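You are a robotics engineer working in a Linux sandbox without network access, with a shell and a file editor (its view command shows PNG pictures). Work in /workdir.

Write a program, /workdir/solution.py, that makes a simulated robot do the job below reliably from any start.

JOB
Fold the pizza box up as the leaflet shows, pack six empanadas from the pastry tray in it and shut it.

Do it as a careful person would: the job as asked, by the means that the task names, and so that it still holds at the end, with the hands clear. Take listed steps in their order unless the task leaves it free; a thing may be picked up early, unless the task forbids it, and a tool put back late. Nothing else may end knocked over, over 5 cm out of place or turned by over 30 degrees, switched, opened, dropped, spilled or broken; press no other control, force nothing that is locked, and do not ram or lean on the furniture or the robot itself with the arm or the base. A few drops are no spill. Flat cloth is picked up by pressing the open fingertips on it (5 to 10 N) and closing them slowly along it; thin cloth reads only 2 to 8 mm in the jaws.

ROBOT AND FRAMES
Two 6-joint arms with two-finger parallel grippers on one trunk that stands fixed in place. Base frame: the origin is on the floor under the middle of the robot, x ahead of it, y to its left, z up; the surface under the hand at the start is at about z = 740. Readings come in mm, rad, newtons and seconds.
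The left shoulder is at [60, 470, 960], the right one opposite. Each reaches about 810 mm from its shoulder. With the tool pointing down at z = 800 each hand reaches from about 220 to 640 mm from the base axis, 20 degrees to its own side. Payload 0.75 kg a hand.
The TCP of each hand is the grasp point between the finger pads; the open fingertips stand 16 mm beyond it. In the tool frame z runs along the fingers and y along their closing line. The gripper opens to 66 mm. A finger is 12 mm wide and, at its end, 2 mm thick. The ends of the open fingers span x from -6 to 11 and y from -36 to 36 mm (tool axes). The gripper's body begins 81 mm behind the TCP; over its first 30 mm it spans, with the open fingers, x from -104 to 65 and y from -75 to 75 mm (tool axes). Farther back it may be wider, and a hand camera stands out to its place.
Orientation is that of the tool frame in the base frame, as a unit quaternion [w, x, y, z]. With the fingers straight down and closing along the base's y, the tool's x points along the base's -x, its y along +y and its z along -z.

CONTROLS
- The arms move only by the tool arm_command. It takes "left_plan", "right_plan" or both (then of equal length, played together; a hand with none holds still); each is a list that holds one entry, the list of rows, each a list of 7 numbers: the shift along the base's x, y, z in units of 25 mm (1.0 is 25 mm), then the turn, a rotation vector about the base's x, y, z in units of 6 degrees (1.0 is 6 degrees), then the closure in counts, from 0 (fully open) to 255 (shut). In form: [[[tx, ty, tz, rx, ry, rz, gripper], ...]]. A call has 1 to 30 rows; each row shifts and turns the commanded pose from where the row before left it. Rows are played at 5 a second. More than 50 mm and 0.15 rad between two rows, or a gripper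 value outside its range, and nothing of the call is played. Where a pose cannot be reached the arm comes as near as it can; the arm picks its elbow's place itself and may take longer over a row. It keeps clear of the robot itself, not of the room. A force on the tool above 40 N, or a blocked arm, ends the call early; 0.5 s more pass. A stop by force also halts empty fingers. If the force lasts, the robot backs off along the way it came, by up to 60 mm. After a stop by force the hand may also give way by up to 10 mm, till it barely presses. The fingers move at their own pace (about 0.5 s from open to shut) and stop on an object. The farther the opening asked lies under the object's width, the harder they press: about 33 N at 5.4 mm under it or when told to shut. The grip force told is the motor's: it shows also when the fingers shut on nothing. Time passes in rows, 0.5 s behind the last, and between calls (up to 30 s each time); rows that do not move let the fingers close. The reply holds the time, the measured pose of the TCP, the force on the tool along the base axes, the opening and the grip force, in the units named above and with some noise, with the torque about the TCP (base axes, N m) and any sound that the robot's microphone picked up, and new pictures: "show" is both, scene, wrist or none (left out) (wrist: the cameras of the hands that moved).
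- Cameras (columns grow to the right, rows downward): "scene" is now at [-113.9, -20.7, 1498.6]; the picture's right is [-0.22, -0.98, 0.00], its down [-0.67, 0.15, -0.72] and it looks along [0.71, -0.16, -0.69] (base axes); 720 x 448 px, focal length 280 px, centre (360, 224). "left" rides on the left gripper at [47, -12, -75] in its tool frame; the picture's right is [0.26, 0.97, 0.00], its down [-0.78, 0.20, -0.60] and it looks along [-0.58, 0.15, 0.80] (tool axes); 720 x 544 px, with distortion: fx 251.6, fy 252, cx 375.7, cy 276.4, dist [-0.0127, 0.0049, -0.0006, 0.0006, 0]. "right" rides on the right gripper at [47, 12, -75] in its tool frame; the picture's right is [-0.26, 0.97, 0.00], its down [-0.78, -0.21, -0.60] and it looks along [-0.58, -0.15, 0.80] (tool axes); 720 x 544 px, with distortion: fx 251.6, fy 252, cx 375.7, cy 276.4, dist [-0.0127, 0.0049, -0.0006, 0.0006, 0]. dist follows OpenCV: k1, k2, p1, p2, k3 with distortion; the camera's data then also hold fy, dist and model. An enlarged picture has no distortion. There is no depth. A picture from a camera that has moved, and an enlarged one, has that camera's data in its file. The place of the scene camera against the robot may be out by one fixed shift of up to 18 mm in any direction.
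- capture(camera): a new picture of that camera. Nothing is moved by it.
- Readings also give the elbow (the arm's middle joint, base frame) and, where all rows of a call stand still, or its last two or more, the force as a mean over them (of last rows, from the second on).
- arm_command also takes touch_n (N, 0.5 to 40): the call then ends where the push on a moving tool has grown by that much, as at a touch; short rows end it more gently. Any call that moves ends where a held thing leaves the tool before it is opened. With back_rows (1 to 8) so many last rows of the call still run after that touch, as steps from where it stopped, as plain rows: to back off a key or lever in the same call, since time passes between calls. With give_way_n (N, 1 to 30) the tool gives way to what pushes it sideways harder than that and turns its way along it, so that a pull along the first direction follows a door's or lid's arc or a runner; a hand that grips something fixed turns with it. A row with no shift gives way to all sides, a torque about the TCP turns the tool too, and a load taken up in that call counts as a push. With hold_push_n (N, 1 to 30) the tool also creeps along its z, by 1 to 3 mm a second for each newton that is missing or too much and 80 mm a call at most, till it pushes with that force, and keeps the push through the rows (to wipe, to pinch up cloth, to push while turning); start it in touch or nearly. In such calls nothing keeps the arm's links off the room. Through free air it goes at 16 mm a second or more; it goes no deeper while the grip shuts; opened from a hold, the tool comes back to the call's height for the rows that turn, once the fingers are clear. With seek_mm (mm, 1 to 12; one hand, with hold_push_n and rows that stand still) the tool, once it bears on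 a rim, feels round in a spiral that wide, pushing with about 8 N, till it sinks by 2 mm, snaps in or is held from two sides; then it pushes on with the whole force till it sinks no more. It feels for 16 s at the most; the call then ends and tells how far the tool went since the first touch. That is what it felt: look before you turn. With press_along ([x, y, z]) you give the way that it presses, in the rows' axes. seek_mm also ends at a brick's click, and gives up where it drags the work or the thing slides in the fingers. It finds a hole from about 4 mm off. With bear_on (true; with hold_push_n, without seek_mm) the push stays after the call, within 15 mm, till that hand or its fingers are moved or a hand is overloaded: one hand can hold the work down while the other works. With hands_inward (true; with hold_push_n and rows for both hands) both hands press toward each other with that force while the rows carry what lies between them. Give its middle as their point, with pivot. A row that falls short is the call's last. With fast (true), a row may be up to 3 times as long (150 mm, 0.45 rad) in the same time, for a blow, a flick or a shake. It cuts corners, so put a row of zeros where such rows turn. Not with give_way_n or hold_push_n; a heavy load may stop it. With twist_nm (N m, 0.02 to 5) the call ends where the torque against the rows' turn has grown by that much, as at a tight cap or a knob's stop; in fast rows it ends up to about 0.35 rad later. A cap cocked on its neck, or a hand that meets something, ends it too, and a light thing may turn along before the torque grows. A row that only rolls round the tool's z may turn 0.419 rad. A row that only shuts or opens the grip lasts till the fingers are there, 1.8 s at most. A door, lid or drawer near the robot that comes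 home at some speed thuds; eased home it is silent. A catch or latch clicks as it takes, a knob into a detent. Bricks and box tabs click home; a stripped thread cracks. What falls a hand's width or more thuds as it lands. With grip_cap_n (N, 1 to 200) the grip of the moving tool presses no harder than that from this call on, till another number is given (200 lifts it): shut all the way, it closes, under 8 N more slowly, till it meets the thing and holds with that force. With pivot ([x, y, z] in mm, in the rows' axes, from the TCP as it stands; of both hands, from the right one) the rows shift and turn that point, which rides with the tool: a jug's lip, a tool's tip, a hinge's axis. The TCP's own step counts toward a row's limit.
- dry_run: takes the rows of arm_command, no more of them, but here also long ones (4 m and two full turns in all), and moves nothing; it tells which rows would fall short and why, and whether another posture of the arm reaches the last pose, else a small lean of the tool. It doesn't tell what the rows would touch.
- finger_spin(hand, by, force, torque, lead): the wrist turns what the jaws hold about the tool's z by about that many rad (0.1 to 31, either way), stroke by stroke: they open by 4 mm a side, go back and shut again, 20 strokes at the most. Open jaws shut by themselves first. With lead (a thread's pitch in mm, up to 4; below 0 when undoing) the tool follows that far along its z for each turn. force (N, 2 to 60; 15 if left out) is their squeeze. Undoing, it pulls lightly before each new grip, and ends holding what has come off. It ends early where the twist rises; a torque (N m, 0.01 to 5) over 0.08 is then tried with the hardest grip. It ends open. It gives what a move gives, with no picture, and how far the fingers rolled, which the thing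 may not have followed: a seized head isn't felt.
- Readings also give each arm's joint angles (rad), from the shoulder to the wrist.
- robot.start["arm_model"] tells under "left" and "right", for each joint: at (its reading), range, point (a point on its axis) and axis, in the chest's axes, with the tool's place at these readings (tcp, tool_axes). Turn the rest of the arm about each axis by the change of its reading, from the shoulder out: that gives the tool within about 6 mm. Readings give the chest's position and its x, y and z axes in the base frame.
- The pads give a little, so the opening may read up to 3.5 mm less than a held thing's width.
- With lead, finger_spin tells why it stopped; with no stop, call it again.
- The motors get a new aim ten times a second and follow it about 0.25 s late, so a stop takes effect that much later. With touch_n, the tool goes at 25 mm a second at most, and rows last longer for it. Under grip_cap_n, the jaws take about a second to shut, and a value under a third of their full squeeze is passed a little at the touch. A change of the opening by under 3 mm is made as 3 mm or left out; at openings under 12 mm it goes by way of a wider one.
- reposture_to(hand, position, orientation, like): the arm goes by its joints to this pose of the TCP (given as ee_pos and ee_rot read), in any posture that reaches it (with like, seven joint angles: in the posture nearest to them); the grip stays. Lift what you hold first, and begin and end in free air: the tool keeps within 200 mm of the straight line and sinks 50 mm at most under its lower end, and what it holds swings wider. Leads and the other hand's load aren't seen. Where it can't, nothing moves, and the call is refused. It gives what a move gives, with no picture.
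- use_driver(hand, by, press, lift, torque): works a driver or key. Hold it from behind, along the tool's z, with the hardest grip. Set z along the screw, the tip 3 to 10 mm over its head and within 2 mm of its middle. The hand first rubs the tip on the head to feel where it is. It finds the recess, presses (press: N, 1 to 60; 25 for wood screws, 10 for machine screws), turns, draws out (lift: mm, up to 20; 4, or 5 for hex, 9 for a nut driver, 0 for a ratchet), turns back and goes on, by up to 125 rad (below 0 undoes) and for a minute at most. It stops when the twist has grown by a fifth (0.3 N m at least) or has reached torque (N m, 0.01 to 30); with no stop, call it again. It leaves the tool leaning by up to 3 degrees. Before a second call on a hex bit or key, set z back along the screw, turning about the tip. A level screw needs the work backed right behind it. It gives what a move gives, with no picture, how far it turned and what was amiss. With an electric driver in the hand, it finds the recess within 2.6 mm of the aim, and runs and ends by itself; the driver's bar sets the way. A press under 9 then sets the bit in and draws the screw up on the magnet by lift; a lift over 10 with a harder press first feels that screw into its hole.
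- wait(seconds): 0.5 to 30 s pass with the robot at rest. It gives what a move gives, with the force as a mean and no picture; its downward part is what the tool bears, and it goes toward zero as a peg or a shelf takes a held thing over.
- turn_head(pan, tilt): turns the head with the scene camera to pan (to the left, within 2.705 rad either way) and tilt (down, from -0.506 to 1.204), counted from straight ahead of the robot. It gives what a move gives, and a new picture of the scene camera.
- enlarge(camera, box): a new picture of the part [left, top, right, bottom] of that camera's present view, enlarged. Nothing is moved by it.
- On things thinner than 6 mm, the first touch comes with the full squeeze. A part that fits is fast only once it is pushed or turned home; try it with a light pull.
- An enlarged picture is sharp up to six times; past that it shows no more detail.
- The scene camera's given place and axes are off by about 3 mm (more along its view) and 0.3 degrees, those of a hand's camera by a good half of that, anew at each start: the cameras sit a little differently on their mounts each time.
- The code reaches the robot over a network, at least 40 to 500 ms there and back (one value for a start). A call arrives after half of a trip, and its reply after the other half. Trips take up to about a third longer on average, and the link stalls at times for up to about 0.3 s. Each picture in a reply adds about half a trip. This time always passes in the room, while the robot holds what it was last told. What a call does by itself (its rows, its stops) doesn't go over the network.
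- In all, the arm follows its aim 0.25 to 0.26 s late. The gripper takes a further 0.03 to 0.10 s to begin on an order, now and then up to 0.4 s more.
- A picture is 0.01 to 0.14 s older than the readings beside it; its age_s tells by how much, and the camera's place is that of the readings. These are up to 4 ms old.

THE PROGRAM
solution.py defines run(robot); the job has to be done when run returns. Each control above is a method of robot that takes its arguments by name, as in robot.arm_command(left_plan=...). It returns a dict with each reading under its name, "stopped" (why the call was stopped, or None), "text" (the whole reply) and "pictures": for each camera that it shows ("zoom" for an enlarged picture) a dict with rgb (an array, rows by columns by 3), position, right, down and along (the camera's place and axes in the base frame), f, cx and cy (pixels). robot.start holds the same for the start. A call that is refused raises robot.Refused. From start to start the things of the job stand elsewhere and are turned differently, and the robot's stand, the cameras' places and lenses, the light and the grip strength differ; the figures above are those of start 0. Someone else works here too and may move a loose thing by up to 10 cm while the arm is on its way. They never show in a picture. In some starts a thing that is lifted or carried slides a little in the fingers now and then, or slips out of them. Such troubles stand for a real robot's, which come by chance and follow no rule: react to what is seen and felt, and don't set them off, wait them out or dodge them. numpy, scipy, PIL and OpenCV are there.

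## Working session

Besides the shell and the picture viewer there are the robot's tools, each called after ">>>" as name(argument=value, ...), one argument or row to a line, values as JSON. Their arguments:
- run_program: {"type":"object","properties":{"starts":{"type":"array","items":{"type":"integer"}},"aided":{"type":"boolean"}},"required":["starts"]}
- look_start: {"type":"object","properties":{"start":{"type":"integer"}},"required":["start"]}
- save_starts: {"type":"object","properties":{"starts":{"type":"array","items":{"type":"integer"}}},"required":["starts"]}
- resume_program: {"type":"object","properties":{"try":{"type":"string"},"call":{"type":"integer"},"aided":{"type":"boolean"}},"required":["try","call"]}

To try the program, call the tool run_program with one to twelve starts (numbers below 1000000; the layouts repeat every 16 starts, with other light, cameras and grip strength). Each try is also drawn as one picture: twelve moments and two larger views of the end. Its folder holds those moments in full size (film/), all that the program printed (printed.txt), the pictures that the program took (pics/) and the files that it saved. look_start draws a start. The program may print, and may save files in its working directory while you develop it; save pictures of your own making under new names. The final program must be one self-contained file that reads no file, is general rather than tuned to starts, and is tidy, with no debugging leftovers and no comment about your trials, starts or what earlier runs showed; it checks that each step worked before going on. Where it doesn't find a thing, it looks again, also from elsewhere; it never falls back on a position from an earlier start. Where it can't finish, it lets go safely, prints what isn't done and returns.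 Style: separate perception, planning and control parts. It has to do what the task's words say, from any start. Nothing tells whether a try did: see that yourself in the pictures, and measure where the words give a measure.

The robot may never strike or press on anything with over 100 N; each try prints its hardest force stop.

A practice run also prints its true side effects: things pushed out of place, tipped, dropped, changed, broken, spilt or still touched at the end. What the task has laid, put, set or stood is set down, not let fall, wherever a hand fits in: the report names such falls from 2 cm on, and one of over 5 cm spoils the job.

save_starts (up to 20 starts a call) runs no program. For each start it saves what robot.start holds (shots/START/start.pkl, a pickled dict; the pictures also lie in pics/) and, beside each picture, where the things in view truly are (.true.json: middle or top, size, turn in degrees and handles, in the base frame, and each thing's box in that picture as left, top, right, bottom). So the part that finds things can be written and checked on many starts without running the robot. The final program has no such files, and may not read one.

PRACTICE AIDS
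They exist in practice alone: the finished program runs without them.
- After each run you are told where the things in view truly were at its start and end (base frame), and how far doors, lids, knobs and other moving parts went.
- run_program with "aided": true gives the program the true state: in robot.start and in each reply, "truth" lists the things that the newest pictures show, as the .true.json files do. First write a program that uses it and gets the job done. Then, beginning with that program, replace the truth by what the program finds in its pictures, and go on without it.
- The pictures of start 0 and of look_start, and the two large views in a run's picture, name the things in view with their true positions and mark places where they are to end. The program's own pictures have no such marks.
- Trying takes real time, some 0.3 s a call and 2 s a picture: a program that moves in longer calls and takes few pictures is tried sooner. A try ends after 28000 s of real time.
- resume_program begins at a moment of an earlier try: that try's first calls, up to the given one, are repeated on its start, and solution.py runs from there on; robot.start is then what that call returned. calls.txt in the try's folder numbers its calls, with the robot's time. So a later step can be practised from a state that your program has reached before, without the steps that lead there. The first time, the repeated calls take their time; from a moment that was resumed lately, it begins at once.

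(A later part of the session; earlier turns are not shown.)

```bash
cd /workdir; wc -l src/*.py; cat /tmp/x2.py; cat src/70_job.py
```

```text
   76 src/10_geometry.py
  134 src/20_box.py
  262 src/30_view.py
   75 src/40_things.py
   65 src/45_eyes.py
  329 src/50_arm.py
  371 src/60_plan.py
  576 src/70_job.py
 1888 total
def emp(self,near):
    r=self.link.call('capture',camera='right'); T=[t for t in r['truth'] if t['name']=='empanada']
    t=min(T,key=lambda t:norm(np.array(t['middle'][:2])-near[:2])); return t
def test(self):
    arm=self.right; self.park(self.left); arm.travel(WAITING); self.look()
    view=self.camera.enlarge(TRAY_SIDE,0); e=self.find_loose(view)[0]
    tgt=Empanada(self.box.at(52,-60,0)[:2],self.box['yaw'],TABLE+CARD)
    _,pick,_=plan_carry(arm,e,tgt,INTO_BOX,self.room); arm.travel(shifted(pick,70*UP),hold=2)
    e=[f for f in find_empanadas(arm.view(),e.centre,120) if norm(f.centre-e.centre)<35][0]
    _,pick,_=plan_carry(arm,e,tgt,INTO_BOX,self.room); print(pick.axes[:,2], emp(self,pick.point))
    for l in (38,8,0): arm.move(shifted(pick,l*UP))
    for f in (3,6,9,6,3,0):
        arm.push(shifted(pick,-3.5*UP)._replace(wrench=np.r_[0,0,-f,0,0,0]),hold=2); print('push',f,round(arm.pose.point[2]-pick.point[2],1),arm.read('force').round())
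        if f==9: z0=arm.pose.point[2]-pick.point[2]
    for h in (0.7,2,4,6,8,11,14):
        for _ in range(4):
            arm.move(shifted(pick,(z0+h)*UP),hold=2)
            if abs(arm.pose.point[2]-pick.point[2]-z0-h)<.5: break
        hh=arm.pose.point[2]-pick.point[2]-z0; arm.bias=(arm.bias[0],arm.bias[1])
        arm.push(shifted(pick,(z0+h)*UP,0),hold=12,grip_cap_n=4); g=arm.gap; h2=arm.pose.point[2]-pick.point[2]-z0
        arm.push(shifted(pick,(z0+h)*UP,0),hold=3,grip_cap_n=5.5); g2=arm.gap; ff=float(arm.read('finger_force'))
        if h in (2,): self.camera.enlarge(np.array([arm.fingertip()]),60)
        ok=arm.attempt(shifted(pick,(z0+h+12)*UP,0),hold=3); t=emp(self,pick.point)
        print('h',h,round(hh,1),round(h2,1),'gap',g,g2,arm.gap,'f',ff,ok,'rise',round(arm.pose.point[2]-pick.point[2]-z0-h2,1),t['middle'])
        arm.push(shifted(pick,(z0+h)*UP,0 if ok else OPEN),hold=2); arm.push(shifted(pick,(z0+h)*UP),hold=3,grip_cap_n=200)
    arm.rise(100)
Job.pack=test
# =============================================================================
# Job
# =============================================================================

EARS = ("near front ear", "near back ear", "far back ear", "far front ear")
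LOCKED = dict.fromkeys(("far side", "near side", "far front ear", "near front ear",
                        "front wall", "wall top", "inner wall"), 90.0)
RAISED = 13.0       # the least angle of the open lid at which a finger gets under it


def about(angle, reach, step=3.0):
    return angle + np.arange(-reach, reach + 0.1, step)


class Job:
    """The steps of the work. Each looks, acts, and looks again to see whether it is done."""

    def __init__(self, robot):
        self.link = Link(robot)
        self.left, self.right = self.link.arms
        self.camera = SceneCamera(self.link)
        self.box = self.tray = self.room = None

    def steps(self):
        return [("finding the box, the tray and the leaflet", self.survey),
                ("folding the side walls up", self.fold_sides),
                ("turning the ears in", self.fold_ears),
                ("creasing the front wall's top", self.crease_top),
                ("folding the front wall up and over and locking its tabs", self.fold_front),
                ("folding the flap and raising the back wall", self.fold_lid),
                ("folding the wings in", self.fold_wings),
                ("packing six empanadas", self.pack),
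                ("shutting the lid", self.shut)]

    # ---- looking ------------------------------------------------------------

    def look(self, arm=None, *folds):
        """Brings the box model up to date; the hand's camera, if used, also corrects its arm.
        Tells whether the box was where it had been, and the arms did not have to clear the view."""
        if 2 < lid_slope(self.box) < 45 and not any("lid" in angles for angles in folds):
            folds = ({"back wall": about(self.box["back wall"], 3),
                      "lid": about(self.box["lid"], 9, 1.5)}, *folds)
        for attempt in range(3):
            if attempt:
                self.park()
                arm = None
            scene = self.camera.enlarge(np.vstack(self.box.outlines()), 45 + 60 * attempt)
            shot = arm and arm.shoot()
            wrist = arm and arm.model.camera(shot)
            box, seen = track(self.box, scene, wrist, folds)
            moved = drift(self.box, box)
            if agreement(box, scene) > (0.33 if moved < 5 else 0.45):
                if arm and agreement(box, seen) > 0.5 and norm(seen.position - wrist.position) < 8:
                    arm.learn([(shot, seen)])
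                self.box = box
                return moved < 11 and not attempt
        raise Failure("the box cannot be made out")

    def confirm(self, arm, *folds):
        """A last look before a hand goes in; ends the attempt if things are not as they were."""
        if not self.look(arm, *folds):
            raise Blocked("the box is not where it was")

    def calibrate(self, arm):
        """Learns what an arm's readings are out by from its camera's views of the box."""
        shots = []
        for _ in range(2):
            for pose in viewpoints(arm.hand, self.box):
                if arm.model.solve(pose) is not None:
                    arm.travel(pose, hold=2)
                    shot = arm.shoot()
                    self.look()
                    shots.append((shot, self.box))
            for doubt in (6, 3, 1.5):
                views = [(shot, box, align(box, arm.model.camera(shot), doubt)) for shot, box in shots]
                arm.model.samples = []
                arm.learn([(shot, seen) for shot, box, seen in views if agreement(box, seen) > 0.6])
            if len(arm.model.samples) >= 5:
                return
        raise Failure(f"the {arm.hand} hand's camera does not make out the box")

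    def look_at_tray(self):
        for attempt in range(3):
            if attempt:
                self.park()
            tray = find_tray(self.camera.enlarge(TRAY_SIDE, 100 * attempt))
            if tray is not None:
                self.tray = tray
                return
        raise Failure("the tray with the empanadas cannot be made out")

    def survey(self):
        self.park()
        for pan, tilt in ((-0.2, 0.85), (-0.45, 0.95), (0.05, 0.75)):
            view = self.camera.turn(pan, tilt)
            self.box = self.camera.calibrate(slide(Box(420.0, -300.0, 0.0), view, 300, 180)[0])
            if agreement(self.box, self.camera.show(self.box)) > 0.6:
                break
            self.camera.error[:] = 0
        else:
            raise Failure("the flat box cannot be made out")
        self.calibrate(self.right)
        shift = np.r_[-self.right.model.base[:2], 0]
        self.right.model.shift(shift)
        self.camera.error[:3] += shift
        self.park()
        self.look()
        self.room = find_room(self.camera.enlarge(FAR_SIDE_OF_TABLE, 0), self.box)
        self.look_at_tray()

    # ---- moving about -------------------------------------------------------

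    def park(self, *arms):
        for arm in arms or (self.right, self.left):
            if norm(arm.goal.point - PARKED[arm.hand].point) > 40:
                self.let_go(arm)
                arm.rise(130)
                arm.travel(PARKED[arm.hand])

    def let_go(self, *arms):
        """Opens hands that are down at the work a little, draws them back and lifts them clear."""
        for arm in arms or (self.right, self.left):
            with suppress(Failure, self.link.robot.Refused):
                if arm.goal.point[2] < TABLE + 80:
                    loose = shifted(arm.goal, 3 * UP, min(OPEN, arm.gap + 14))
                    arm.push(loose, hold=3)
                    arm.push(shifted(loose, -60 * loose.axes[:, 2]))
            with suppress(Failure, self.link.robot.Refused):
                if arm.goal.point[2] < TABLE + 129:
                    arm.rise(130)

    def insist(self, attempt, tries, trouble):
        """Repeats an attempt till it tells that its aim is reached; backs off where it is blocked."""
        for count in range(tries):
            try:
                if attempt(count):
                    return
            except Blocked:
                self.let_go()
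                self.look()
        raise Failure(trouble)

    def misplaced(self, stand, reach, turn):
        return plan_drag(self.box, stands(self.room, self.tray)[stand], reach, turn)

    def place(self, stand, reach=9, turn=3.0):
        """Drags the box with a fingertip till it stands square at its place for some work."""
        arm = self.right

        def drag(count):
            ease = 1 + max(0, count - 3) / 5
            way = self.misplaced(stand, reach * ease, turn * ease)
            if way is None:
                return True
            box, (spot, goal) = self.box, way
            arm.travel(drag_pose(box, spot, 70 + 4 * lid_slope(box)))
            if self.look():
                arm.move(drag_pose(box, spot, 12))
                arm.push(drag_pose(box, spot, 1), drag_pose(box, spot, 0, 7), step=5, hold=0)
                level = arm.fingertip()[2] - TABLE - CARD
                arm.push(drag_pose(box, spot, level, 10), drag_pose(goal, spot, level, 10),
                         drag_pose(goal, spot, level), drag_pose(goal, spot, 70), step=10)
                self.box = box.changed({name: (box[name] + goal[name]) / 2 for name in PLACE})
                self.look()
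            return False

        self.insist(drag, 14, "the box cannot be dragged into place")

    # ---- folding ------------------------------------------------------------

    def fold_over(self, stroke, squeeze):
        """Sets the inner fingertip on the card, feeling for its level, and folds the panel over.
        Gives the panel's angle and the hand's roll at the end, and whether the hand got there."""
        arm, finger = self.right, stroke.hinge.finger
        arm.travel(stroke.above(stroke.height, aside=-stroke.berth))
        arm.move(stroke.above(15, aside=-stroke.berth), stroke.above(14))
        arm.push(stroke.above(3), stroke.above(-0.5), stroke.above(-0.5, push=9), step=4)
        x, stroke.level = stroke.hinge.local(arm.fingertip(finger))
        stroke.inset = min(stroke.inset + 1, x)
        going = arm.attempt(*stroke.grip(), hold=3, grip_cap_n=squeeze)
        x, _ = stroke.hinge.local(arm.fingertip(finger))
        stroke.inset = min(stroke.inset, x + 1)
        poses, end, roll = stroke.fold()
        return end, roll, going and arm.attempt(*poses)

    def stroke(self, crease, aim, squeeze, lean):
        """Makes one stroke. Tells whether that was meant to fold the panel all the way to aim."""
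        arm, stroke = self.right, Stroke(self.box, crease, aim, lean)
        end, roll, through = self.fold_over(stroke, squeeze if stroke.angle < 30 else 12)
        if through:
            self.link.wait(crease.hold if end >= aim - 1 else 1.5)
            with suppress(Blocked):
                arm.push(*stroke.release(end, roll), hold=0)
        arm.move(stroke.hover(), hold=2, grip_cap_n=200)
        return end >= aim - 1

    def fold(self, crease, stand):
        """Strokes a panel up till it rests at its goal."""
        aim, complete = crease.aim, False
        grips = itertools.cycle(((10, 6), (11, 6), (10, 7), (12, 7), (9, 6)))

        def attempt(_):
            nonlocal aim, complete
            self.right.travel(Stroke(self.box, crease, aim).hover(), hold=2)
            self.look(self.right, {crease.panel: np.arange(-3, 126, 3.0)})
            angle = self.box[crease.panel]
            if angle >= crease.goal:
                return True
            if self.misplaced(stand, 26, 7):
                self.place(stand)
                return False
            if complete and angle > crease.goal - 10:
                aim = min(aim + 6, 168)
            complete = self.stroke(crease, aim, *next(grips))
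            return False

        self.place(stand)
        self.insist(attempt, 30, f"the {crease.panel} does not stay folded")

    def fold_sides(self):
        self.fold(FAR_SIDE, "far side")
        self.fold(NEAR_SIDE, "near side")

    def turn_ear(self, ear, count):
        arm, side = self.right, PANELS[ear].parent
        if self.misplaced(stand := "far ears" if "far" in ear else "near side", 24, 13):
            self.place(stand)
        arm.travel(ear_pose(self.box, ear, self.box[ear], HOVER, 26), hold=2)
        self.confirm(arm, {side: about(self.box[side], 12)}, {ear: about(self.box[ear], 24)})
        box, angle, aim = self.box, self.box[ear], min(152 + 4 * count, 164)
        if angle >= 72:
            return True
        arm.move(ear_pose(box, ear, angle, 60, 26))
        arm.move(ear_pose(box, ear, angle, 22, 26))
        arm.push(ear_pose(box, ear, angle, 22, 0), hold=3, grip_cap_n=15)
        arm.push(*(ear_pose(box, ear, a, 22, 0, 4) for a in np.linspace(angle, aim, 16)), turn=8)
        self.link.wait(5)
        arm.push(*(ear_pose(box, ear, a, 22, 0) for a in np.linspace(aim, 0.6 * aim, 6)),
                 ear_pose(box, ear, 0.6 * aim, 22, 22), turn=8, grip_cap_n=200)
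        arm.move(ear_pose(box, ear, 0.6 * aim, HOVER, 22), hold=2)
        self.look(arm, {ear: np.arange(-30, 121, 3.0)}, {side: about(box[side], 12)})
        return self.box[ear] >= 72

    def fold_ears(self):
        for ear in EARS:
            self.insist(partial(self.turn_ear, ear), 4, f"the {ear} does not stay in")

    def raise_front(self):
        """The right hand folds the front wall upright and holds it till the left has it pinned."""
        left, right = self.left, self.right
        right.travel(Stroke(self.box, FRONT_WALL, FRONT_WALL.aim).hover())
        left.travel(pinning_pose(self.box, 80, back=130))
        self.confirm(right)
        stroke = Stroke(self.box, FRONT_WALL, FRONT_WALL.aim)
        end, roll, through = self.fold_over(stroke, 18)
        if not (through and right.attempt(*(stroke.folding(end, more, 3)
                                            for more in np.linspace(roll, stroke.ROLL, 8)))):
            raise Blocked("the front wall has slipped")
        self.box = self.box.changed({"front wall": 90.0, "wall top": min(self.box["wall top"], 95)})
        left.move(pinning_pose(self.box, 45), hold=2)
        self.confirm(left, {"wall top": about(self.box["wall top"], 15)})
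        box = self.box
        left.move(pinning_pose(box, 16))
        left.push(pinning_pose(box, 3), pinning_pose(box, 0, 22), step=4, hold=2)
        right.push(stroke.above(0, stroke.ROLL, right.gap + 4, 12),
                   stroke.above(0, stroke.ROLL, right.gap + 4),
                   *(stroke.above(height, stroke.ROLL, OPEN, aside=aside)
                     for aside, height in ((11, 1), (23, 13), (62, 40))), hold=0, grip_cap_n=200)
        right.move(right_hinge(box).pose(41, 85, 0, 56))

    def push_inner_wall(self):
        """The right hand takes over from the left, and squeezes the inner wall to the front wall."""
        left, right = self.left, self.right
        hinge = right_hinge(self.box)
        right.move(hinge.pose(41, 56, 0, 56))
        right.push(*(hinge.pose(x, z, 0, gap, (0, -push)) for x, z, gap, push in (
            (41, 42, 56, 4), (40, 36, 50, 10), (38, 30, 42, 12), (35, 26, 37, 11))), step=6, hold=2)
        left.push(pinning_pose(self.box, 0), pinning_pose(self.box, 25, back=15),
                  pinning_pose(self.box, 90, back=130))
        hinge = front_hinge(self.box, 80)
        for x, z, gap, push in ((33, 22, 36, 7), (30, 15, 32, 9), (26, 11, 28, 11), (23, 9, 25, 11)):
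            right.push(hinge.pose(x, z, 0, gap, (0, -push), gap - 3), step=6, turn=3, hold=2)
        right.push(hinge.pose(22, 9, 0, 23, (0, -10), 0), hold=4)
        self.seat_tabs(hinge)

    def seat_tabs(self, hinge):
        """Rocks the hand that pinches front wall and inner wall till they come together. It then
        bears down and eases the pinch, so that the tabs creep back till they drop into their slots.
        """
        arm = self.right
        for roll in (-8, -16, -8, 0) * 4:
            gap = arm.gap
            if gap < 13:
                break
            arm.push(hinge.pose(gap * cos(roll) - 1.5, 8 - gap * sin(roll), roll, gap, (0, -6), 0),
                     hold=4)
        x, z = hinge.local(arm.fingertip(hinge.finger))
        for squeeze in (200, 24, 18, 14, 10, 7, 4):
            arm.push(hinge.pose(x, z, 0, 8, (0, -14), 0), hold=2, grip_cap_n=squeeze)
        arm.push(shifted(arm.goal, 0, 30), hold=2, grip_cap_n=200)
        arm.rise(HOVER + TIP)

    def lock_tabs(self, along):
        """Pinches the inner wall upright over its slots and presses it down till both tabs click."""
        arm = self.right
        self.box = self.box.changed(LOCKED)
        arm.travel(front_hinge(self.box, along).pose(20, HOVER, 0, 30), hold=2)
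        self.look(arm)
        hinge = front_hinge(self.box, along)
        for height in (HOVER, 26, 14):
            arm.move(hinge.pose(20, height, 0, 30))
        arm.push(hinge.pose(8, 14, 0, 8, asked=0), hold=6)
        self.seat_tabs(hinge)
        self.look(arm)
        hinge = front_hinge(self.box, along)
        arm.move(hinge.pose(4, 70, 0, 0), hold=2)
        arm.move(hinge.pose(4, 60, 0, 0))
        for push in (6, 13, 20):
            if self.link.clicks < 2:
                arm.push(hinge.pose(4, 53, 0, 0, (0, -push)), hold=4)
        arm.push(hinge.pose(4, 53, 0, 0), hinge.pose(4, 90, 0, 0))

    def crease_top(self):
        self.look_at_tray()
        self.fold(WALL_TOP, "wall top")
        self.place("front wall")
        self.park(self.right)
        self.calibrate(self.left)

    def front_is_up(self):
        self.box = self.box.changed(LOCKED)
        self.look(None, {"front wall": np.arange(36, 91, 6.0), "wall top": np.arange(56, 137, 8.0),
                         "inner wall": (0,)}, {"far side": (80, 83, 86)}, {"near side": (80, 83, 86)})
        up = self.box["front wall"] > 70
        self.box = self.box.changed(LOCKED if up else {
            "wall top": self.box["wall top"] + self.box["inner wall"], "inner wall": 0})
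        return up

    def fold_front(self):
        def attempt(count):
            if count:
                self.park()
            if not (count and self.front_is_up()):
                self.link.clicks = 0
                self.fold(FRONT_WALL, "front wall")
                self.place("front wall", 14, 5)
                self.raise_front()
                if self.front_is_up():
                    self.push_inner_wall()
                return False
            self.lock_tabs((-60, 0, 60)[count % 3])
            return self.link.clicks >= 2

        self.insist(attempt, 9, "the front wall's tabs do not click home")
        self.look()

    def hold_box(self):
        """The left hand presses the box down where it is to be packed, unless it does already."""
        left = self.left
        if left.goal.wrench.any():
            return
        self.place("packing")
        self.right.travel(flap_pose(self.box, 26, 90))
        left.travel(holding_pose(self.box, 70), hold=2)
        self.confirm(left)
        left.move(holding_pose(self.box, 12))
        left.push(holding_pose(self.box, 0), holding_pose(self.box, 0, 16), step=4)

    def lift_lid(self, top):
        """Takes the lid by its flap and lifts it so far that the back wall's crease takes a set."""
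        arm = self.right
        arm.travel(flap_pose(self.box, 26, 90), hold=2)
        self.confirm(arm, {"flap": about(self.box["flap"], 12)})
        box, slope = self.box, lid_slope(self.box)
        arm.move(flap_pose(box, 26, 32))
        arm.move(flap_pose(box, 26))
        arm.push(flap_pose(box, 0), hold=5, grip_cap_n=10)
        if arm.gap < 1:
            raise Blocked("the flap is not in the grip")
        arm.push(*(flap_pose(box, 0, 0, a - slope) for a in np.linspace(slope, top, 14)), step=12)
        self.link.wait(8)
        arm.push(*(flap_pose(box, 0, 0, a - slope) for a in np.linspace(top, 20, 8)))
        arm.push(flap_pose(box, 26, 0, 19 - slope), hold=2, grip_cap_n=200)
        arm.move(flap_pose(box, 26, 70, 19 - slope))
        self.box = box.changed({"back wall": 10.0, "lid": 10.0})
        self.look(None, {"back wall": np.arange(0, 25, 4.0), "lid": np.arange(-3, 28, 1.5)})

    def fork_wing(self, wing):
        """Gets a finger under a wing of the raised lid and gives the wing its first bend."""
        arm = self.right
        arm.travel(fork_pose(self.box, wing, -25, 125))
        arm.move(fork_pose(self.box, wing, -25, 70), hold=2)
        self.confirm(arm)
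        box = self.box
        for back in (36, 0):
            arm.move(fork_pose(box, wing, -25, back))
        arm.push(*(fork_pose(box, wing, angle) for angle in range(-15, 56, 5)), grip_cap_n=20)
        self.link.wait(8)
        arm.push(*(fork_pose(box, wing, angle) for angle in range(45, -16, -10)), grip_cap_n=200)
        arm.move(fork_pose(box, wing, -15, 125), hold=2)
        self.look(arm, {wing: np.arange(-6, 60, 3.0)}, {"flap": about(box["flap"], 15)})

    def raise_back(self):
        """Raises back wall and lid till they stand clear of the table, with the wings started."""
        def attempt(count):
            flat = [wing for wing in ("far wing", "near wing") if self.box[wing] < 11]
            if lid_slope(self.box) >= RAISED and not flat:
                return True
            self.hold_box()
            if lid_slope(self.box) < RAISED:
                self.lift_lid(min(62 + 5 * count, 85))
            else:
                self.fork_wing(flat[0])
            return False

        self.insist(attempt, 12, "back wall and wings do not stay raised")
        self.park(self.left)

    def fold_lid(self):
        self.look_at_tray()
        self.fold(LID_FLAP, "packing")
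        self.raise_back()

    def fold_wings(self):
        self.fold(FAR_WING, "lid")
        self.fold(NEAR_WING, "lid")
        self.look_at_tray()
        self.place("packing")
        self.raise_back()

    # ---- packing ------------------------------------------------------------

    def carry(self, arm, empanada, target, haul):
        """Takes an empanada to a place, after a closer look at it. Tells whether it got there."""
        _, pick, place = plan_carry(arm, empanada, target, haul, self.room)
        arm.travel(shifted(pick, 70 * UP), hold=2)
        found = [e._replace(floor=empanada.floor)
                 for e in find_empanadas(arm.view(), empanada.centre, 120)
                 if norm(e.centre - empanada.centre) < 35]
        plan = found and plan_carry(arm, found[0], target, haul, self.room)
        if not plan:
            return False
        _, pick, place = plan
        arm.travel(shifted(pick, 70 * UP))
        for lift in (38, 8, 0):
            arm.move(shifted(pick, lift * UP))
        if not (self.grip(arm, pick)
                and arm.attempt(*carry_path(self.box, pick, place, haul), step=32, turn=8)):
            arm.push(shifted(arm.goal, 0, 56), hold=2, grip_cap_n=200)
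            arm.rise(95)
            return False
        arm.note_bias()
        for lift in (min(25, haul.lift), 8):
            arm.move(shifted(place, lift * UP, 0))
        arm.push(shifted(place, 0.5 * UP, 0))
        arm.push(shifted(place, 0.5 * UP, 56), hold=2, grip_cap_n=200)
        arm.move(shifted(place, 85 * UP, 56))
        return True

    def grip(self, arm, pick):
        """Shuts the fingers too gently to dent pastry. Tells whether they hold an empanada."""
        arm.push(shifted(pick, 0, 0), hold=8, grip_cap_n=4)
        lift = 0
        for _ in range(6):
            gap = arm.gap
            arm.push(shifted(pick, lift * UP, 0))
            if abs(arm.gap - gap) < 0.5:
                if arm.gap < 51 or lift > 3:
                    break
                lift += 2
        return 25 < arm.gap < 54

    def pack_one(self, _):
        left, right = self.left, self.right
        self.park(left)
        right.travel(WAITING)
        self.look()
        box, view = self.box, self.camera.enlarge(np.vstack([TRAY_SIDE, self.box.outlines()[0]]), 0)
        free = [slot for slot in SLOTS
                if warm_share(view, box.at(*slot, 22), box.axes, (25, 10)) < 0.4]
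        if not free:
            return True
        tray = find_tray(view)
        self.tray = self.tray if tray is None else tray
        loose = self.find_loose(view)
        target = Empanada(box.at(*free[0], 0)[:2], box["yaw"], TABLE + CARD)
        self.carry(*plan_packing(left, right, loose, target, self.tray, self.room))
        return False

    def find_loose(self, view):
        """The empanadas outside the box, nearest the right arm first."""
        middle = self.tray.mean(axis=0)
        for attempt in range(2):
            if attempt:
                self.left.travel(Pose(np.r_[np.maximum(middle, [300, 0]), TABLE + 190],
                                      rz(-90) @ DOWN, OPEN), hold=2)
                view = self.left.view()
                self.park(self.left)
            found = [e for e in find_empanadas(view, middle, 350)
                     if (abs(self.box.local(np.r_[e.centre, TABLE])[:2]) > [SIDE_X, WALL_Y]).any()]
            on_tray = [e for e in found if cv2.pointPolygonTest(self.tray, tuple(e.centre), True) > -25]
            beside = [e._replace(floor=TABLE) for e in found if e.centre[1] < self.tray[:, 1].max()]
            if on_tray or beside:
                return sorted(on_tray or beside, key=lambda e: norm(e.centre - shoulder("right")[:2]))
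        raise Failure("no more empanadas can be found")

    def pack(self):
        self.insist(self.pack_one, 26, "not all six empanadas are in the box")

    # ---- shutting -----------------------------------------------------------

    def bring_lid_over(self):
        """The right hand's tip gets behind the lid and swings it over till it is ajar."""
        arm, box = self.right, self.box
        wall, lid = box["back wall"], box["lid"]
        if wall + lid < 45:
            end = on_lid(wall, lid, LID)
            arm.travel(behind_pose(box, end + [-60, 108]))
            arm.move(behind_pose(box, end + [-42, 8]))
            arm.move(behind_pose(box, [end[0] + 15, max(end[1] - 47, 12)]))
            corners = [(wall - 10, lid), (30, 8), (60, 12), (90, 12), (90, 40), (90, AJAR)]
        else:
            arm.travel(shifted(lid_pose(box, wall, lid, 188, clear=40), 50 * UP))
            arm.move(lid_pose(box, wall, lid, 188, clear=40), lid_pose(box, wall, lid, 188, clear=8))
            corners = [(wall, lid), (90, min(lid, AJAR)), (90, AJAR)]
        angles = np.vstack([np.linspace(a, b, 5)[1:] for a, b in zip(corners, corners[1:])])
        arm.push(*(lid_pose(box, *pair, 188) for pair in angles), step=15)
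        arm.move(*(lid_pose(box, 90, AJAR, reach) for reach in (160, 130, 110)), step=10)
        self.box = box.changed({"back wall": 90.0, "lid": float(AJAR)})

    def tuck_and_press(self):
        """The left hand guides the flap inside the front wall while the right presses the lid home."""
        left, right = self.left, self.right
        left.travel(tuck_pose(self.box, self.box["flap"], -20, 45), hold=2)
        self.confirm(left, {"lid": about(AJAR, 8, 1)}, {"flap": about(self.box["flap"], 21)})
        box, flap = self.box, self.box["flap"]
        for clear in (25, 8, 2):
            left.move(tuck_pose(box, flap, clear=clear))
        for angle in (70, 80, 90, 100, 106):
            if angle > flap:
                left.push(tuck_pose(box, angle, push=min(5, (angle - 50) / 6)), step=4)
        for lid, push in ((72, 3), (76, 5), (80, 6), (83, 6)):
            right.push(lid_pose(box, 90, lid, 110, push), step=4)
        left.move(shifted(left.goal, box.axes @ [0, 12, 4]), shifted(left.goal, box.axes @ [0, 70, 70]))
        right.push(lid_pose(box, 90, 90, 110, 5), lid_pose(box, 90, 90, 110, 9), step=5, hold=3)
        right.push(lid_pose(box, 90, 90, 110), lid_pose(box, 90, 80, 110), lid_pose(box, 90, 40, 110))

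    def look_at_lid(self):
        self.park()
        self.link.wait(5)
        self.box = self.box.changed({"back wall": 90.0, "lid": 90.0})
        self.look(None, {"back wall": np.arange(14, 95, 4.0), "lid": np.arange(-4, 97, 2.0)})
        return self.box["back wall"] > 83 and self.box["back wall"] + self.box["lid"] > 175

    def shut(self):
        def attempt(_):
            with suppress(Blocked):
                self.bring_lid_over()
                self.tuck_and_press()
            self.let_go()
            return self.look_at_lid()

        self.insist(attempt, 4, "the lid does not stay shut")


def run(robot):
    job = Job(robot)
    steps = job.steps()
    for index, (_, step) in enumerate(steps):
        try:
            step()
        except (Failure, robot.Refused) as trouble:
            job.let_go()
            print(f"Stopped, as {trouble}. Not done:", "; ".join(name for name, _ in steps[index:]))
            return
    print("The box is folded, holds six empanadas and is shut.")
```

```bash
cd /workdir; cat src/50_arm.py; cat src/40_things.py
```

```text
# =============================================================================
# Arm control
# =============================================================================

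SIDES = {"left": -1, "right": 1}
OPEN, TIP = 66.0, 16.0
LINKS = np.array([[0, 0, 0], [0, 0, 0], [59.55, 0, 300], [0, 0, 300], [0, 0, 0], [0, 0, 199.7]])
ROLLS = (True, False, False, True, False, True)
LOWEST = np.array([-3.01, -1.77, 0.08, -3.01, 0.0, -3.01])
HIGHEST = np.array([3.01, 1.18, 3.06, 3.01, 2.15, 3.01])
FRICTION = np.radians([0.17, 0.3, 0.42, 0.16, 0.2, 0.2])     # by which the joints trail
LOADED_FRICTION = np.radians([0, 0.75, 0, 0, 0, 0])
SAG = np.radians([0, 1.15, 0.35, 0.35, 0.25, 0])
STIFFNESS = np.array([180.0, 205, 230, 70, 120, 30])          # N m / rad

Pose = namedtuple("Pose", "point axes gap wrench", defaults=(np.zeros(6),))
Shot = namedtuple("Shot", "view joints place axes")     # with the camera's place on the hand


def tip_pose(tip, axes, gap, force=(0, 0, 0), finger=0, asked=None):
    """The pose that has a fingertip (finger +1 or -1; 0: between them) push at a point."""
    lever = axes @ [0, finger * gap / 2, TIP]
    return Pose(tip - lever, axes, gap if asked is None else asked,
                np.r_[force, np.cross(lever, force) / 1000])


def shifted(pose, shift, gap=None):
    return Pose(pose.point + shift, pose.axes, pose.gap if gap is None else gap)


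def shoulder(hand):
    return np.array([60.0, -470.0 * SIDES[hand], 960.0])


def forward(hand, joints):
    """TCP, tool axes, Jacobian and the share of the arm's weight that each joint bears."""
    point, axes, places, spins = shoulder(hand), np.eye(3), [], []
    for angle, link, roll in zip(np.degrees(joints), LINKS, ROLLS):
        point = point + axes @ link
        places.append(point)
        spins.append(SIDES[hand] * axes[:, 2] if roll else axes[:, 1])
        axes = axes @ (rz(SIDES[hand] * angle) if roll else ry(angle))
    places, spins = np.array(places), np.array(spins)
    weight = np.zeros(6)
    for centre, count, mass in (((places[1] + places[2]) / 2, 2, 0.8),
                                ((places[2] + places[3]) / 2, 3, 0.6),
                                (places[3], 3, 0.4), (places[3] + 100 * axes[:, 2], 6, 0.8)):
        lever = centre - places[:count]
        weight[:count] += mass * (spins[:count, 1] * lever[:, 0] - spins[:count, 0] * lever[:, 1])
    jacobian = np.vstack([np.cross(spins, point - places).T, spins.T])
    return point, axes, jacobian, weight / [1, 700, 450, 60, 60, 30]


def inverse(hand, point, axes):
    """The joint angles that bring the TCP to a pose with elbow up and wrist bent down, or None."""
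    wrist = point - LINKS[5, 2] * axes[:, 2] - shoulder(hand)
    upper, lower, offset = norm(LINKS[2]), LINKS[3, 2], np.arctan2(LINKS[2, 0], LINKS[2, 2])
    cosine = (wrist @ wrist - upper ** 2 - lower ** 2) / (2 * upper * lower)
    if abs(cosine) > 1:
        return None
    bend, heading = np.arccos(cosine), np.arctan2(wrist[1], wrist[0])
    pitch = (np.arctan2(norm(wrist[:2]), wrist[2])
             - np.arctan2(lower * np.sin(bend), upper + lower * np.cos(bend)))
    rest = (rz(np.degrees(heading)) @ ry(np.degrees(pitch + bend))).T @ axes
    side = SIDES[hand]
    joints = np.array([side * heading, pitch - offset, bend + offset,
                       side * np.arctan2(rest[1, 2], rest[0, 2]),
                       np.arccos(np.clip(rest[2, 2], -1, 1)),
                       side * np.arctan2(rest[2, 1], -rest[2, 0])])
    return joints if (joints > LOWEST).all() and (joints < HIGHEST).all() else None


class Calibration:
    """What a hand's readings are out by, as learnt from the places that its camera saw from."""

    SPREAD = np.r_[np.radians([1, 1, 1, 3, 3, 3]),              # zero points of the joints
                   np.radians([0.1, 0.3, 1, 0.3, 0.3, 0.1]),    # their give under the arm's weight
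                   12, 12, 4,                                   # place of the shoulder
                   1.5, 1.5, 2.5]                               # place of the camera on the hand

    def __init__(self, hand):
        self.hand, self.samples = hand, []
        self.values, self.nearby = np.zeros(len(self.SPREAD)), np.zeros(3)

    @property
    def base(self):
        return self.values[12:15]

    @property
    def mount(self):
        return self.values[15:]

    def offsets(self, weight):
        return self.values[:6] + self.values[6:12] * weight

    def true(self, joints):
        point, axes, _, _ = forward(self.hand, joints + self.offsets(forward(self.hand, joints)[3]))
        return point + self.base + self.nearby, axes

    def solve(self, pose):
        """The readings at which the hand truly has a pose, or None."""
        joints = inverse(self.hand, pose.point - self.base - self.nearby, pose.axes)
        return None if joints is None else joints - self.offsets(forward(self.hand, joints)[3])

    def camera(self, shot):
        """A hand's picture, with its camera where it truly was as far as is known."""
        point, axes = self.true(shot.joints)
        view = copy.copy(shot.view)
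        view.position, view.axes = point + axes @ (self.mount + shot.place), axes @ shot.axes
        return view

    def learn(self, sightings):
        """Takes in pairs of a hand's picture and the view that it turned out to be."""
        for shot, seen in sightings:
            axes = seen.axes @ shot.axes.T
            self.samples.append((shot.joints, forward(self.hand, shot.joints)[3],
                                 seen.position - axes @ shot.place, axes))
        scale, miss = np.array([1, 1, 1, 200, 200, 200]) / 0.7, np.zeros(6)
        for width in (60, 25, 10, 6, 4):
            normal, right = np.diag(self.SPREAD ** -2), -self.values / self.SPREAD ** 2
            for joints, weight, point, axes in self.samples[:7] + self.samples[7:][-25:]:
                tcp, tool, jacobian, _ = forward(self.hand, joints + self.offsets(weight))
                miss = np.r_[point - tcp - self.base - tool @ self.mount, rotvec(axes @ tool.T)]
                slope = scale[:, None] * np.c_[jacobian, jacobian * weight, np.eye(6, 3),
                                               np.eye(6, 3) @ tool]
                trust = 1 / (1 + (norm(scale * miss) / width) ** 2)
                normal += trust * slope.T @ slope
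                right += trust * slope.T @ (scale * miss)
            self.values = self.values + np.linalg.solve(normal, right)
        self.nearby = 0.7 * np.clip(miss[:3], -3, 3) * (len(sightings) == 1)

    def shift(self, shift):
        self.values[12:15] += shift
        self.samples = [(q, weight, point + shift, axes) for q, weight, point, axes in self.samples]


class Link:
    """The robot, with its arms, its newest readings and the number of clicks that it has heard."""

    def __init__(self, robot):
        self.robot, self.readings, self.clicks = robot, robot.start, 0
        self.arms = [Arm(self, hand) for hand in SIDES]

    def call(self, name, **arguments):
        reply = getattr(self.robot, name)(**arguments)
        if "right_ee_pos" in reply:
            self.readings = reply
        self.clicks += sum(line.count("click") for line in reply["text"].splitlines()
                           if "heard" in line)
        return reply

    def wait(self, seconds):
        self.call("wait", seconds=seconds)


class Arm:
    """Moves a soft arm to true poses, allowing for its sag, its friction and the push asked for."""

    def __init__(self, link, hand):
        self.link, self.hand, self.model = link, hand, Calibration(hand)
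        self.heading = np.zeros(6)
        self.restart(OPEN)
        self.command = forward(hand, self.joints - SAG * forward(hand, self.joints)[3])[:2]

    def restart(self, gap):
        """Takes up from the measured pose, as the robot does after a stop."""
        self.command, self.joints = self.read_pose(), self.read_joints()
        self.goal = Pose(*self.model.true(self.joints), gap)
        self.bias, self.load = (np.zeros(3), np.eye(3)), np.zeros(6)

    def recover(self):
        """Takes up its push again, as a stop of either hand ends that of both."""
        self.command = self.read_pose()
        if self.goal.wrench.any():
            self.play([(self.joints, self.goal)], 1, {})

    def read(self, name):
        return np.array(self.link.readings[f"{self.hand}_{name}"], float)

    def read_pose(self):
        return self.read("ee_pos"), Rotation.from_quat(np.roll(self.read("ee_rot"), -1)).as_matrix()

    def read_joints(self):
        joints = np.delete(self.read("joint angles"), 2)
        point, _, jacobian, _ = forward(self.hand, joints)
        slope = jacobian[:3]
        return joints + np.linalg.solve(slope.T @ slope + 1e4 * np.eye(6),
                                        slope.T @ (self.read("ee_pos") - point))

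    @property
    def gap(self):
        return float(self.read("finger_gap"))

    @property
    def pose(self):
        return Pose(*self.model.true(self.read_joints()), self.gap)

    def fingertip(self, finger=0):
        point, axes, gap, _ = self.pose
        return point + axes @ [0, finger * gap / 2, TIP]

    def shoot(self):
        view = View(self.link.call("capture", camera=self.hand)["pictures"][self.hand])
        point, axes = self.read_pose()
        return Shot(view, self.read_joints(), (view.position - point) @ axes, axes.T @ view.axes)

    def view(self):
        return self.model.camera(self.shoot())

    def learn(self, sightings):
        self.model.learn(sightings)
        self.goal = Pose(*self.model.true(self.joints), *self.goal[2:])

    def solve(self, pose):
        joints = self.model.solve(pose)
        if joints is None:
            raise Blocked(f"the {self.hand} hand cannot reach {pose.point.round()}")
        return joints

    def rows(self, joints, gap, wrench):
        """Rows that take the command on to where the joints come to rest at these readings."""
        _, _, jacobian, weight = forward(self.hand, joints)
        load = jacobian.T @ (wrench / [1000, 1000, 1000, 1, 1, 1]) / STIFFNESS
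        change = joints + load - self.joints - self.load
        self.heading = np.clip(self.heading + change / np.radians(0.08), -1, 1)
        self.joints, self.load = joints, load
        lag = FRICTION + LOADED_FRICTION * abs(weight - load * STIFFNESS / 7.3)
        point, axes, _, _ = forward(self.hand, joints + lag * self.heading - SAG * weight + load)
        point, axes = point - self.bias[0], axes @ self.bias[1].T
        shift, turn = point - self.command[0], np.degrees(rotvec(axes @ self.command[1].T))
        self.command = point, axes
        count = int(max(norm(shift) / 48, norm(turn) / 8.4)) + 1
        closure = np.clip(255 * (1 - gap / OPEN), 0, 255)
        return [np.r_[shift / 25 / count, turn / 6 / count, closure].round(5).tolist()] * count

    def play(self, steps, hold, options):
        """Plays (joints, pose) steps. Gives how many were made and why it stopped, if it did."""
        rows, made = [], []
        for i, (joints, pose) in enumerate(steps):
            rows += self.rows(joints, pose.gap, pose.wrench)
            made += [i] * (len(rows) - len(made))
            self.goal = pose
        rows += [[0.0] * 6 + rows[-1][6:]] * hold
        made += [len(steps) - 1] * hold
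        for first in range(0, len(rows), 30):
            reply = self.link.call("arm_command", **options,
                                   **{f"{self.hand}_plan": [rows[first:first + 30]]})
            stop = reply["stopped"] or "".join(re.findall("out of reach.*", reply["text"]))
            if stop:
                row = re.search(r"row (\d+)", stop)
                index = made[min(first + int(row[1]) - 1 if row else first, len(made) - 1)]
                self.restart(steps[index][1].gap)
                for arm in self.link.arms if reply["stopped"] else ():
                    arm.recover()
                return index, stop
        return len(steps), None

    def line(self, poses, step, turn):
        """Steps along straight lines through the poses."""
        steps, start = [], self.goal
        for pose in poses:
            shift, spin = pose.point - start.point, rotvec(pose.axes @ start.axes.T)
            wrench = pose.wrench - start.wrench
            count = max(1, norm(shift) / step, np.degrees(norm(spin)) / turn, norm(wrench[:3]) / 8)
            for t in np.linspace(0, 1, int(np.ceil(count)) + 1)[1:]:
                between = Pose(start.point + t * shift, rotation(t * spin) @ start.axes,
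                               start.gap + t * (pose.gap - start.gap), start.wrench + t * wrench)
                steps.append((self.solve(between), between))
            start = pose
        return steps

    def attempt(self, *poses, step=25, turn=6, hold=1, **options):
        """Goes through the poses until anything stops the hand. Tells whether it came through."""
        return self.play(self.line(poses, step, turn), hold, options)[1] is None

    def follow(self, steps, hold, options):
        """Plays steps, going on where a thing has left the grip or a pose is just out of reach."""
        for _ in range(5):
            made, stop = self.play(steps, hold, options)
            if stop is None:
                return
            if "out of reach" in stop and norm(steps[made][1].point - self.goal.point) < 12:
                made += 1
            elif "held thing" not in stop:
                break
            steps = steps[made:]
            if not steps:
                return
        raise Blocked(f"the {self.hand} hand was stopped")

    def push(self, *poses, step=25, turn=6, hold=1, **options):
        """Goes through the poses in touch with the work, whether or not it stays in the grip."""
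        self.follow(self.line(poses, step, turn), hold, options)

    def move(self, *poses, **options):
        """Goes through the poses in free air, and notes what the arm then is off by."""
        self.push(*poses, **options)
        self.note_bias()

    def note_bias(self):
        point, axes, _, _ = forward(self.hand, self.read_joints())
        wanted_point, wanted_axes, _, _ = forward(self.hand, self.joints)
        self.nudge(wanted_point - point, wanted_axes.T @ axes)

    def nudge(self, shift, turn=np.eye(3)):
        self.bias = (self.bias[0] - shift, turn @ self.bias[1])

    def travel(self, pose, hold=1):
        """Goes to a pose by the joints, through free air, and no lower than the way's ends."""
        start, end = self.joints, self.solve(pose)
        floor = min(self.goal.point[2], pose.point[2])
        count = int(max(abs(end - start) @ [18, 18, 14, 3, 5, 0], abs(end - start).sum() * 5,
                        abs(end - start).max() * 8)) + 1
        steps = []
        for t in np.linspace(0, 1, count + 1)[1:]:
            joints = start + t * (end - start)
            slope = forward(self.hand, joints)[2][:3, :3]
            lack = max(0, floor - self.model.true(joints)[0][2])
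            joints[:3] += np.linalg.solve(slope.T @ slope + 900 * np.eye(3), slope[2] * lack)
            steps.append((joints, Pose(*self.model.true(joints), pose.gap)))
        self.follow(steps, hold, {})
        self.note_bias()

    def rise(self, height, gap=None):
        """Goes straight up till the TCP is at least this high over the table."""
        lift = max(0, TABLE + height - self.goal.point[2])
        self.move(shifted(self.goal, lift * UP, gap), grip_cap_n=200)


Empanada = namedtuple("Empanada", "centre yaw floor", defaults=(TABLE + 4,))


def patches(mask, grid, trim):
    """Outlines (x, y) of the patches of a mask over a table grid, less parts thinner than trim."""
    pitch = grid[0, 1, 0] - grid[0, 0, 0]
    disc = cv2.getStructuringElement(cv2.MORPH_ELLIPSE, (int(trim / pitch) | 1,) * 2)
    mask = cv2.morphologyEx(mask.astype(np.uint8), cv2.MORPH_OPEN, disc)
    outlines, links = cv2.findContours(mask, cv2.RETR_CCOMP, cv2.CHAIN_APPROX_NONE)
    return [(grid[0, 0, :2] + pitch * outline[:, 0]).astype(np.float32)
            for i, outline in enumerate(outlines) if links[0, i, 3] < 0]


def find_empanadas(view, centre, half):
    """Empanadas in a square of the table, whether they lie on the tray, on card or on wood."""
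    grid = table_grid(centre, half, 1.5, TABLE + 14)
    pixels = view.project(grid)
    chroma = view.sample(view.chroma, pixels)
    lit = view.sample(view.bright, pixels) > 0.25
    found = []
    for limit in (WARM, -0.45, -0.6, -0.7, -0.8):
        mask = binary_fill_holes((chroma < limit) & lit) if limit < WARM else (chroma < limit) & lit
        for outline in patches(mask, grid, 13):
            hull = cv2.convexHull(outline)
            m = cv2.moments(hull)
            if not 1700 < m["m00"] < 6000 or cv2.contourArea(outline) < 0.8 * m["m00"]:
                continue
            yaw = np.degrees(np.arctan2(2 * m["mu11"], m["mu20"] - m["mu02"])) / 2
            axes = rz(yaw)[:2, :2]
            low, high = (outline @ axes).min(axis=0), (outline @ axes).max(axis=0)
            length, width = high - low
            middle = axes @ (low + high) / 2
            deep = np.percentile(view.sample(view.chroma, view.project(
                np.c_[0.75 * outline + 0.25 * middle, np.full(len(outline), TABLE + 14)])), 25)
            if (72 < length < 118 and 26 < width < min(68, length / 1.4) and deep < -0.62
                    and all(norm(middle - other.centre) > 30 for other in found)):
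                found.append(Empanada(middle, float(yaw)))
    return found


def find_tray(view):
    """Outline (x, y) of the dark, oblong patch with the most empanadas on it, or None."""
    grid = table_grid((480, 100), 450, 3.0, TABLE + 8)
    pixels = view.project(grid)
    dark = (view.sample(view.bright, pixels, 1) < 0.55) & (view.sample(view.chroma, pixels) > WARM)
    dark &= grid[..., 0] > PLATE_SHADOW
    empanadas = find_empanadas(view, (480, 100), 450)
    best = (0, None)
    for outline in patches(dark, grid, 4):
        corners = cv2.boxPoints(cv2.minAreaRect(outline))
        count = sum(cv2.pointPolygonTest(corners, tuple(e.centre), False) > 0 for e in empanadas)
        if 30000 < cv2.contourArea(corners) < 85000 and count > best[0]:
            best = (count, corners)
    return best[1]


def find_room(view, box):
    """How far from the robot the table is free of white things such as the leaflet's stand."""
    grid = table_grid((700, -280), 330, 3.0, TABLE)
    pixels = view.project(grid)
    white = (view.sample(view.bright, pixels) > 0.6) & (view.sample(view.chroma, pixels) > WARM)
    white = white.astype(np.uint8)
    for outline in box.outlines():
        cells = np.round((view.onto(outline, TABLE) - grid[0, 0])[:, :2] / 3.0).astype(np.int32)
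        cv2.polylines(cv2.fillPoly(white, [cells], 0), [cells], True, 0, 5)
    return min([outline[:, 0].min() for outline in patches(white, grid, 15)
                if cv2.contourArea(outline) > 2500], default=np.inf)


def warm_share(view, centre, axes, half):
    """Share of a small level oblong in which the view shows pastry against card."""
    spots = np.array(list(itertools.product(*(np.linspace(-h, h, 7) for h in half), [0])))
    return np.mean(view.sample(view.chroma, view.project(centre + spots @ axes.T)) < WARM)
```

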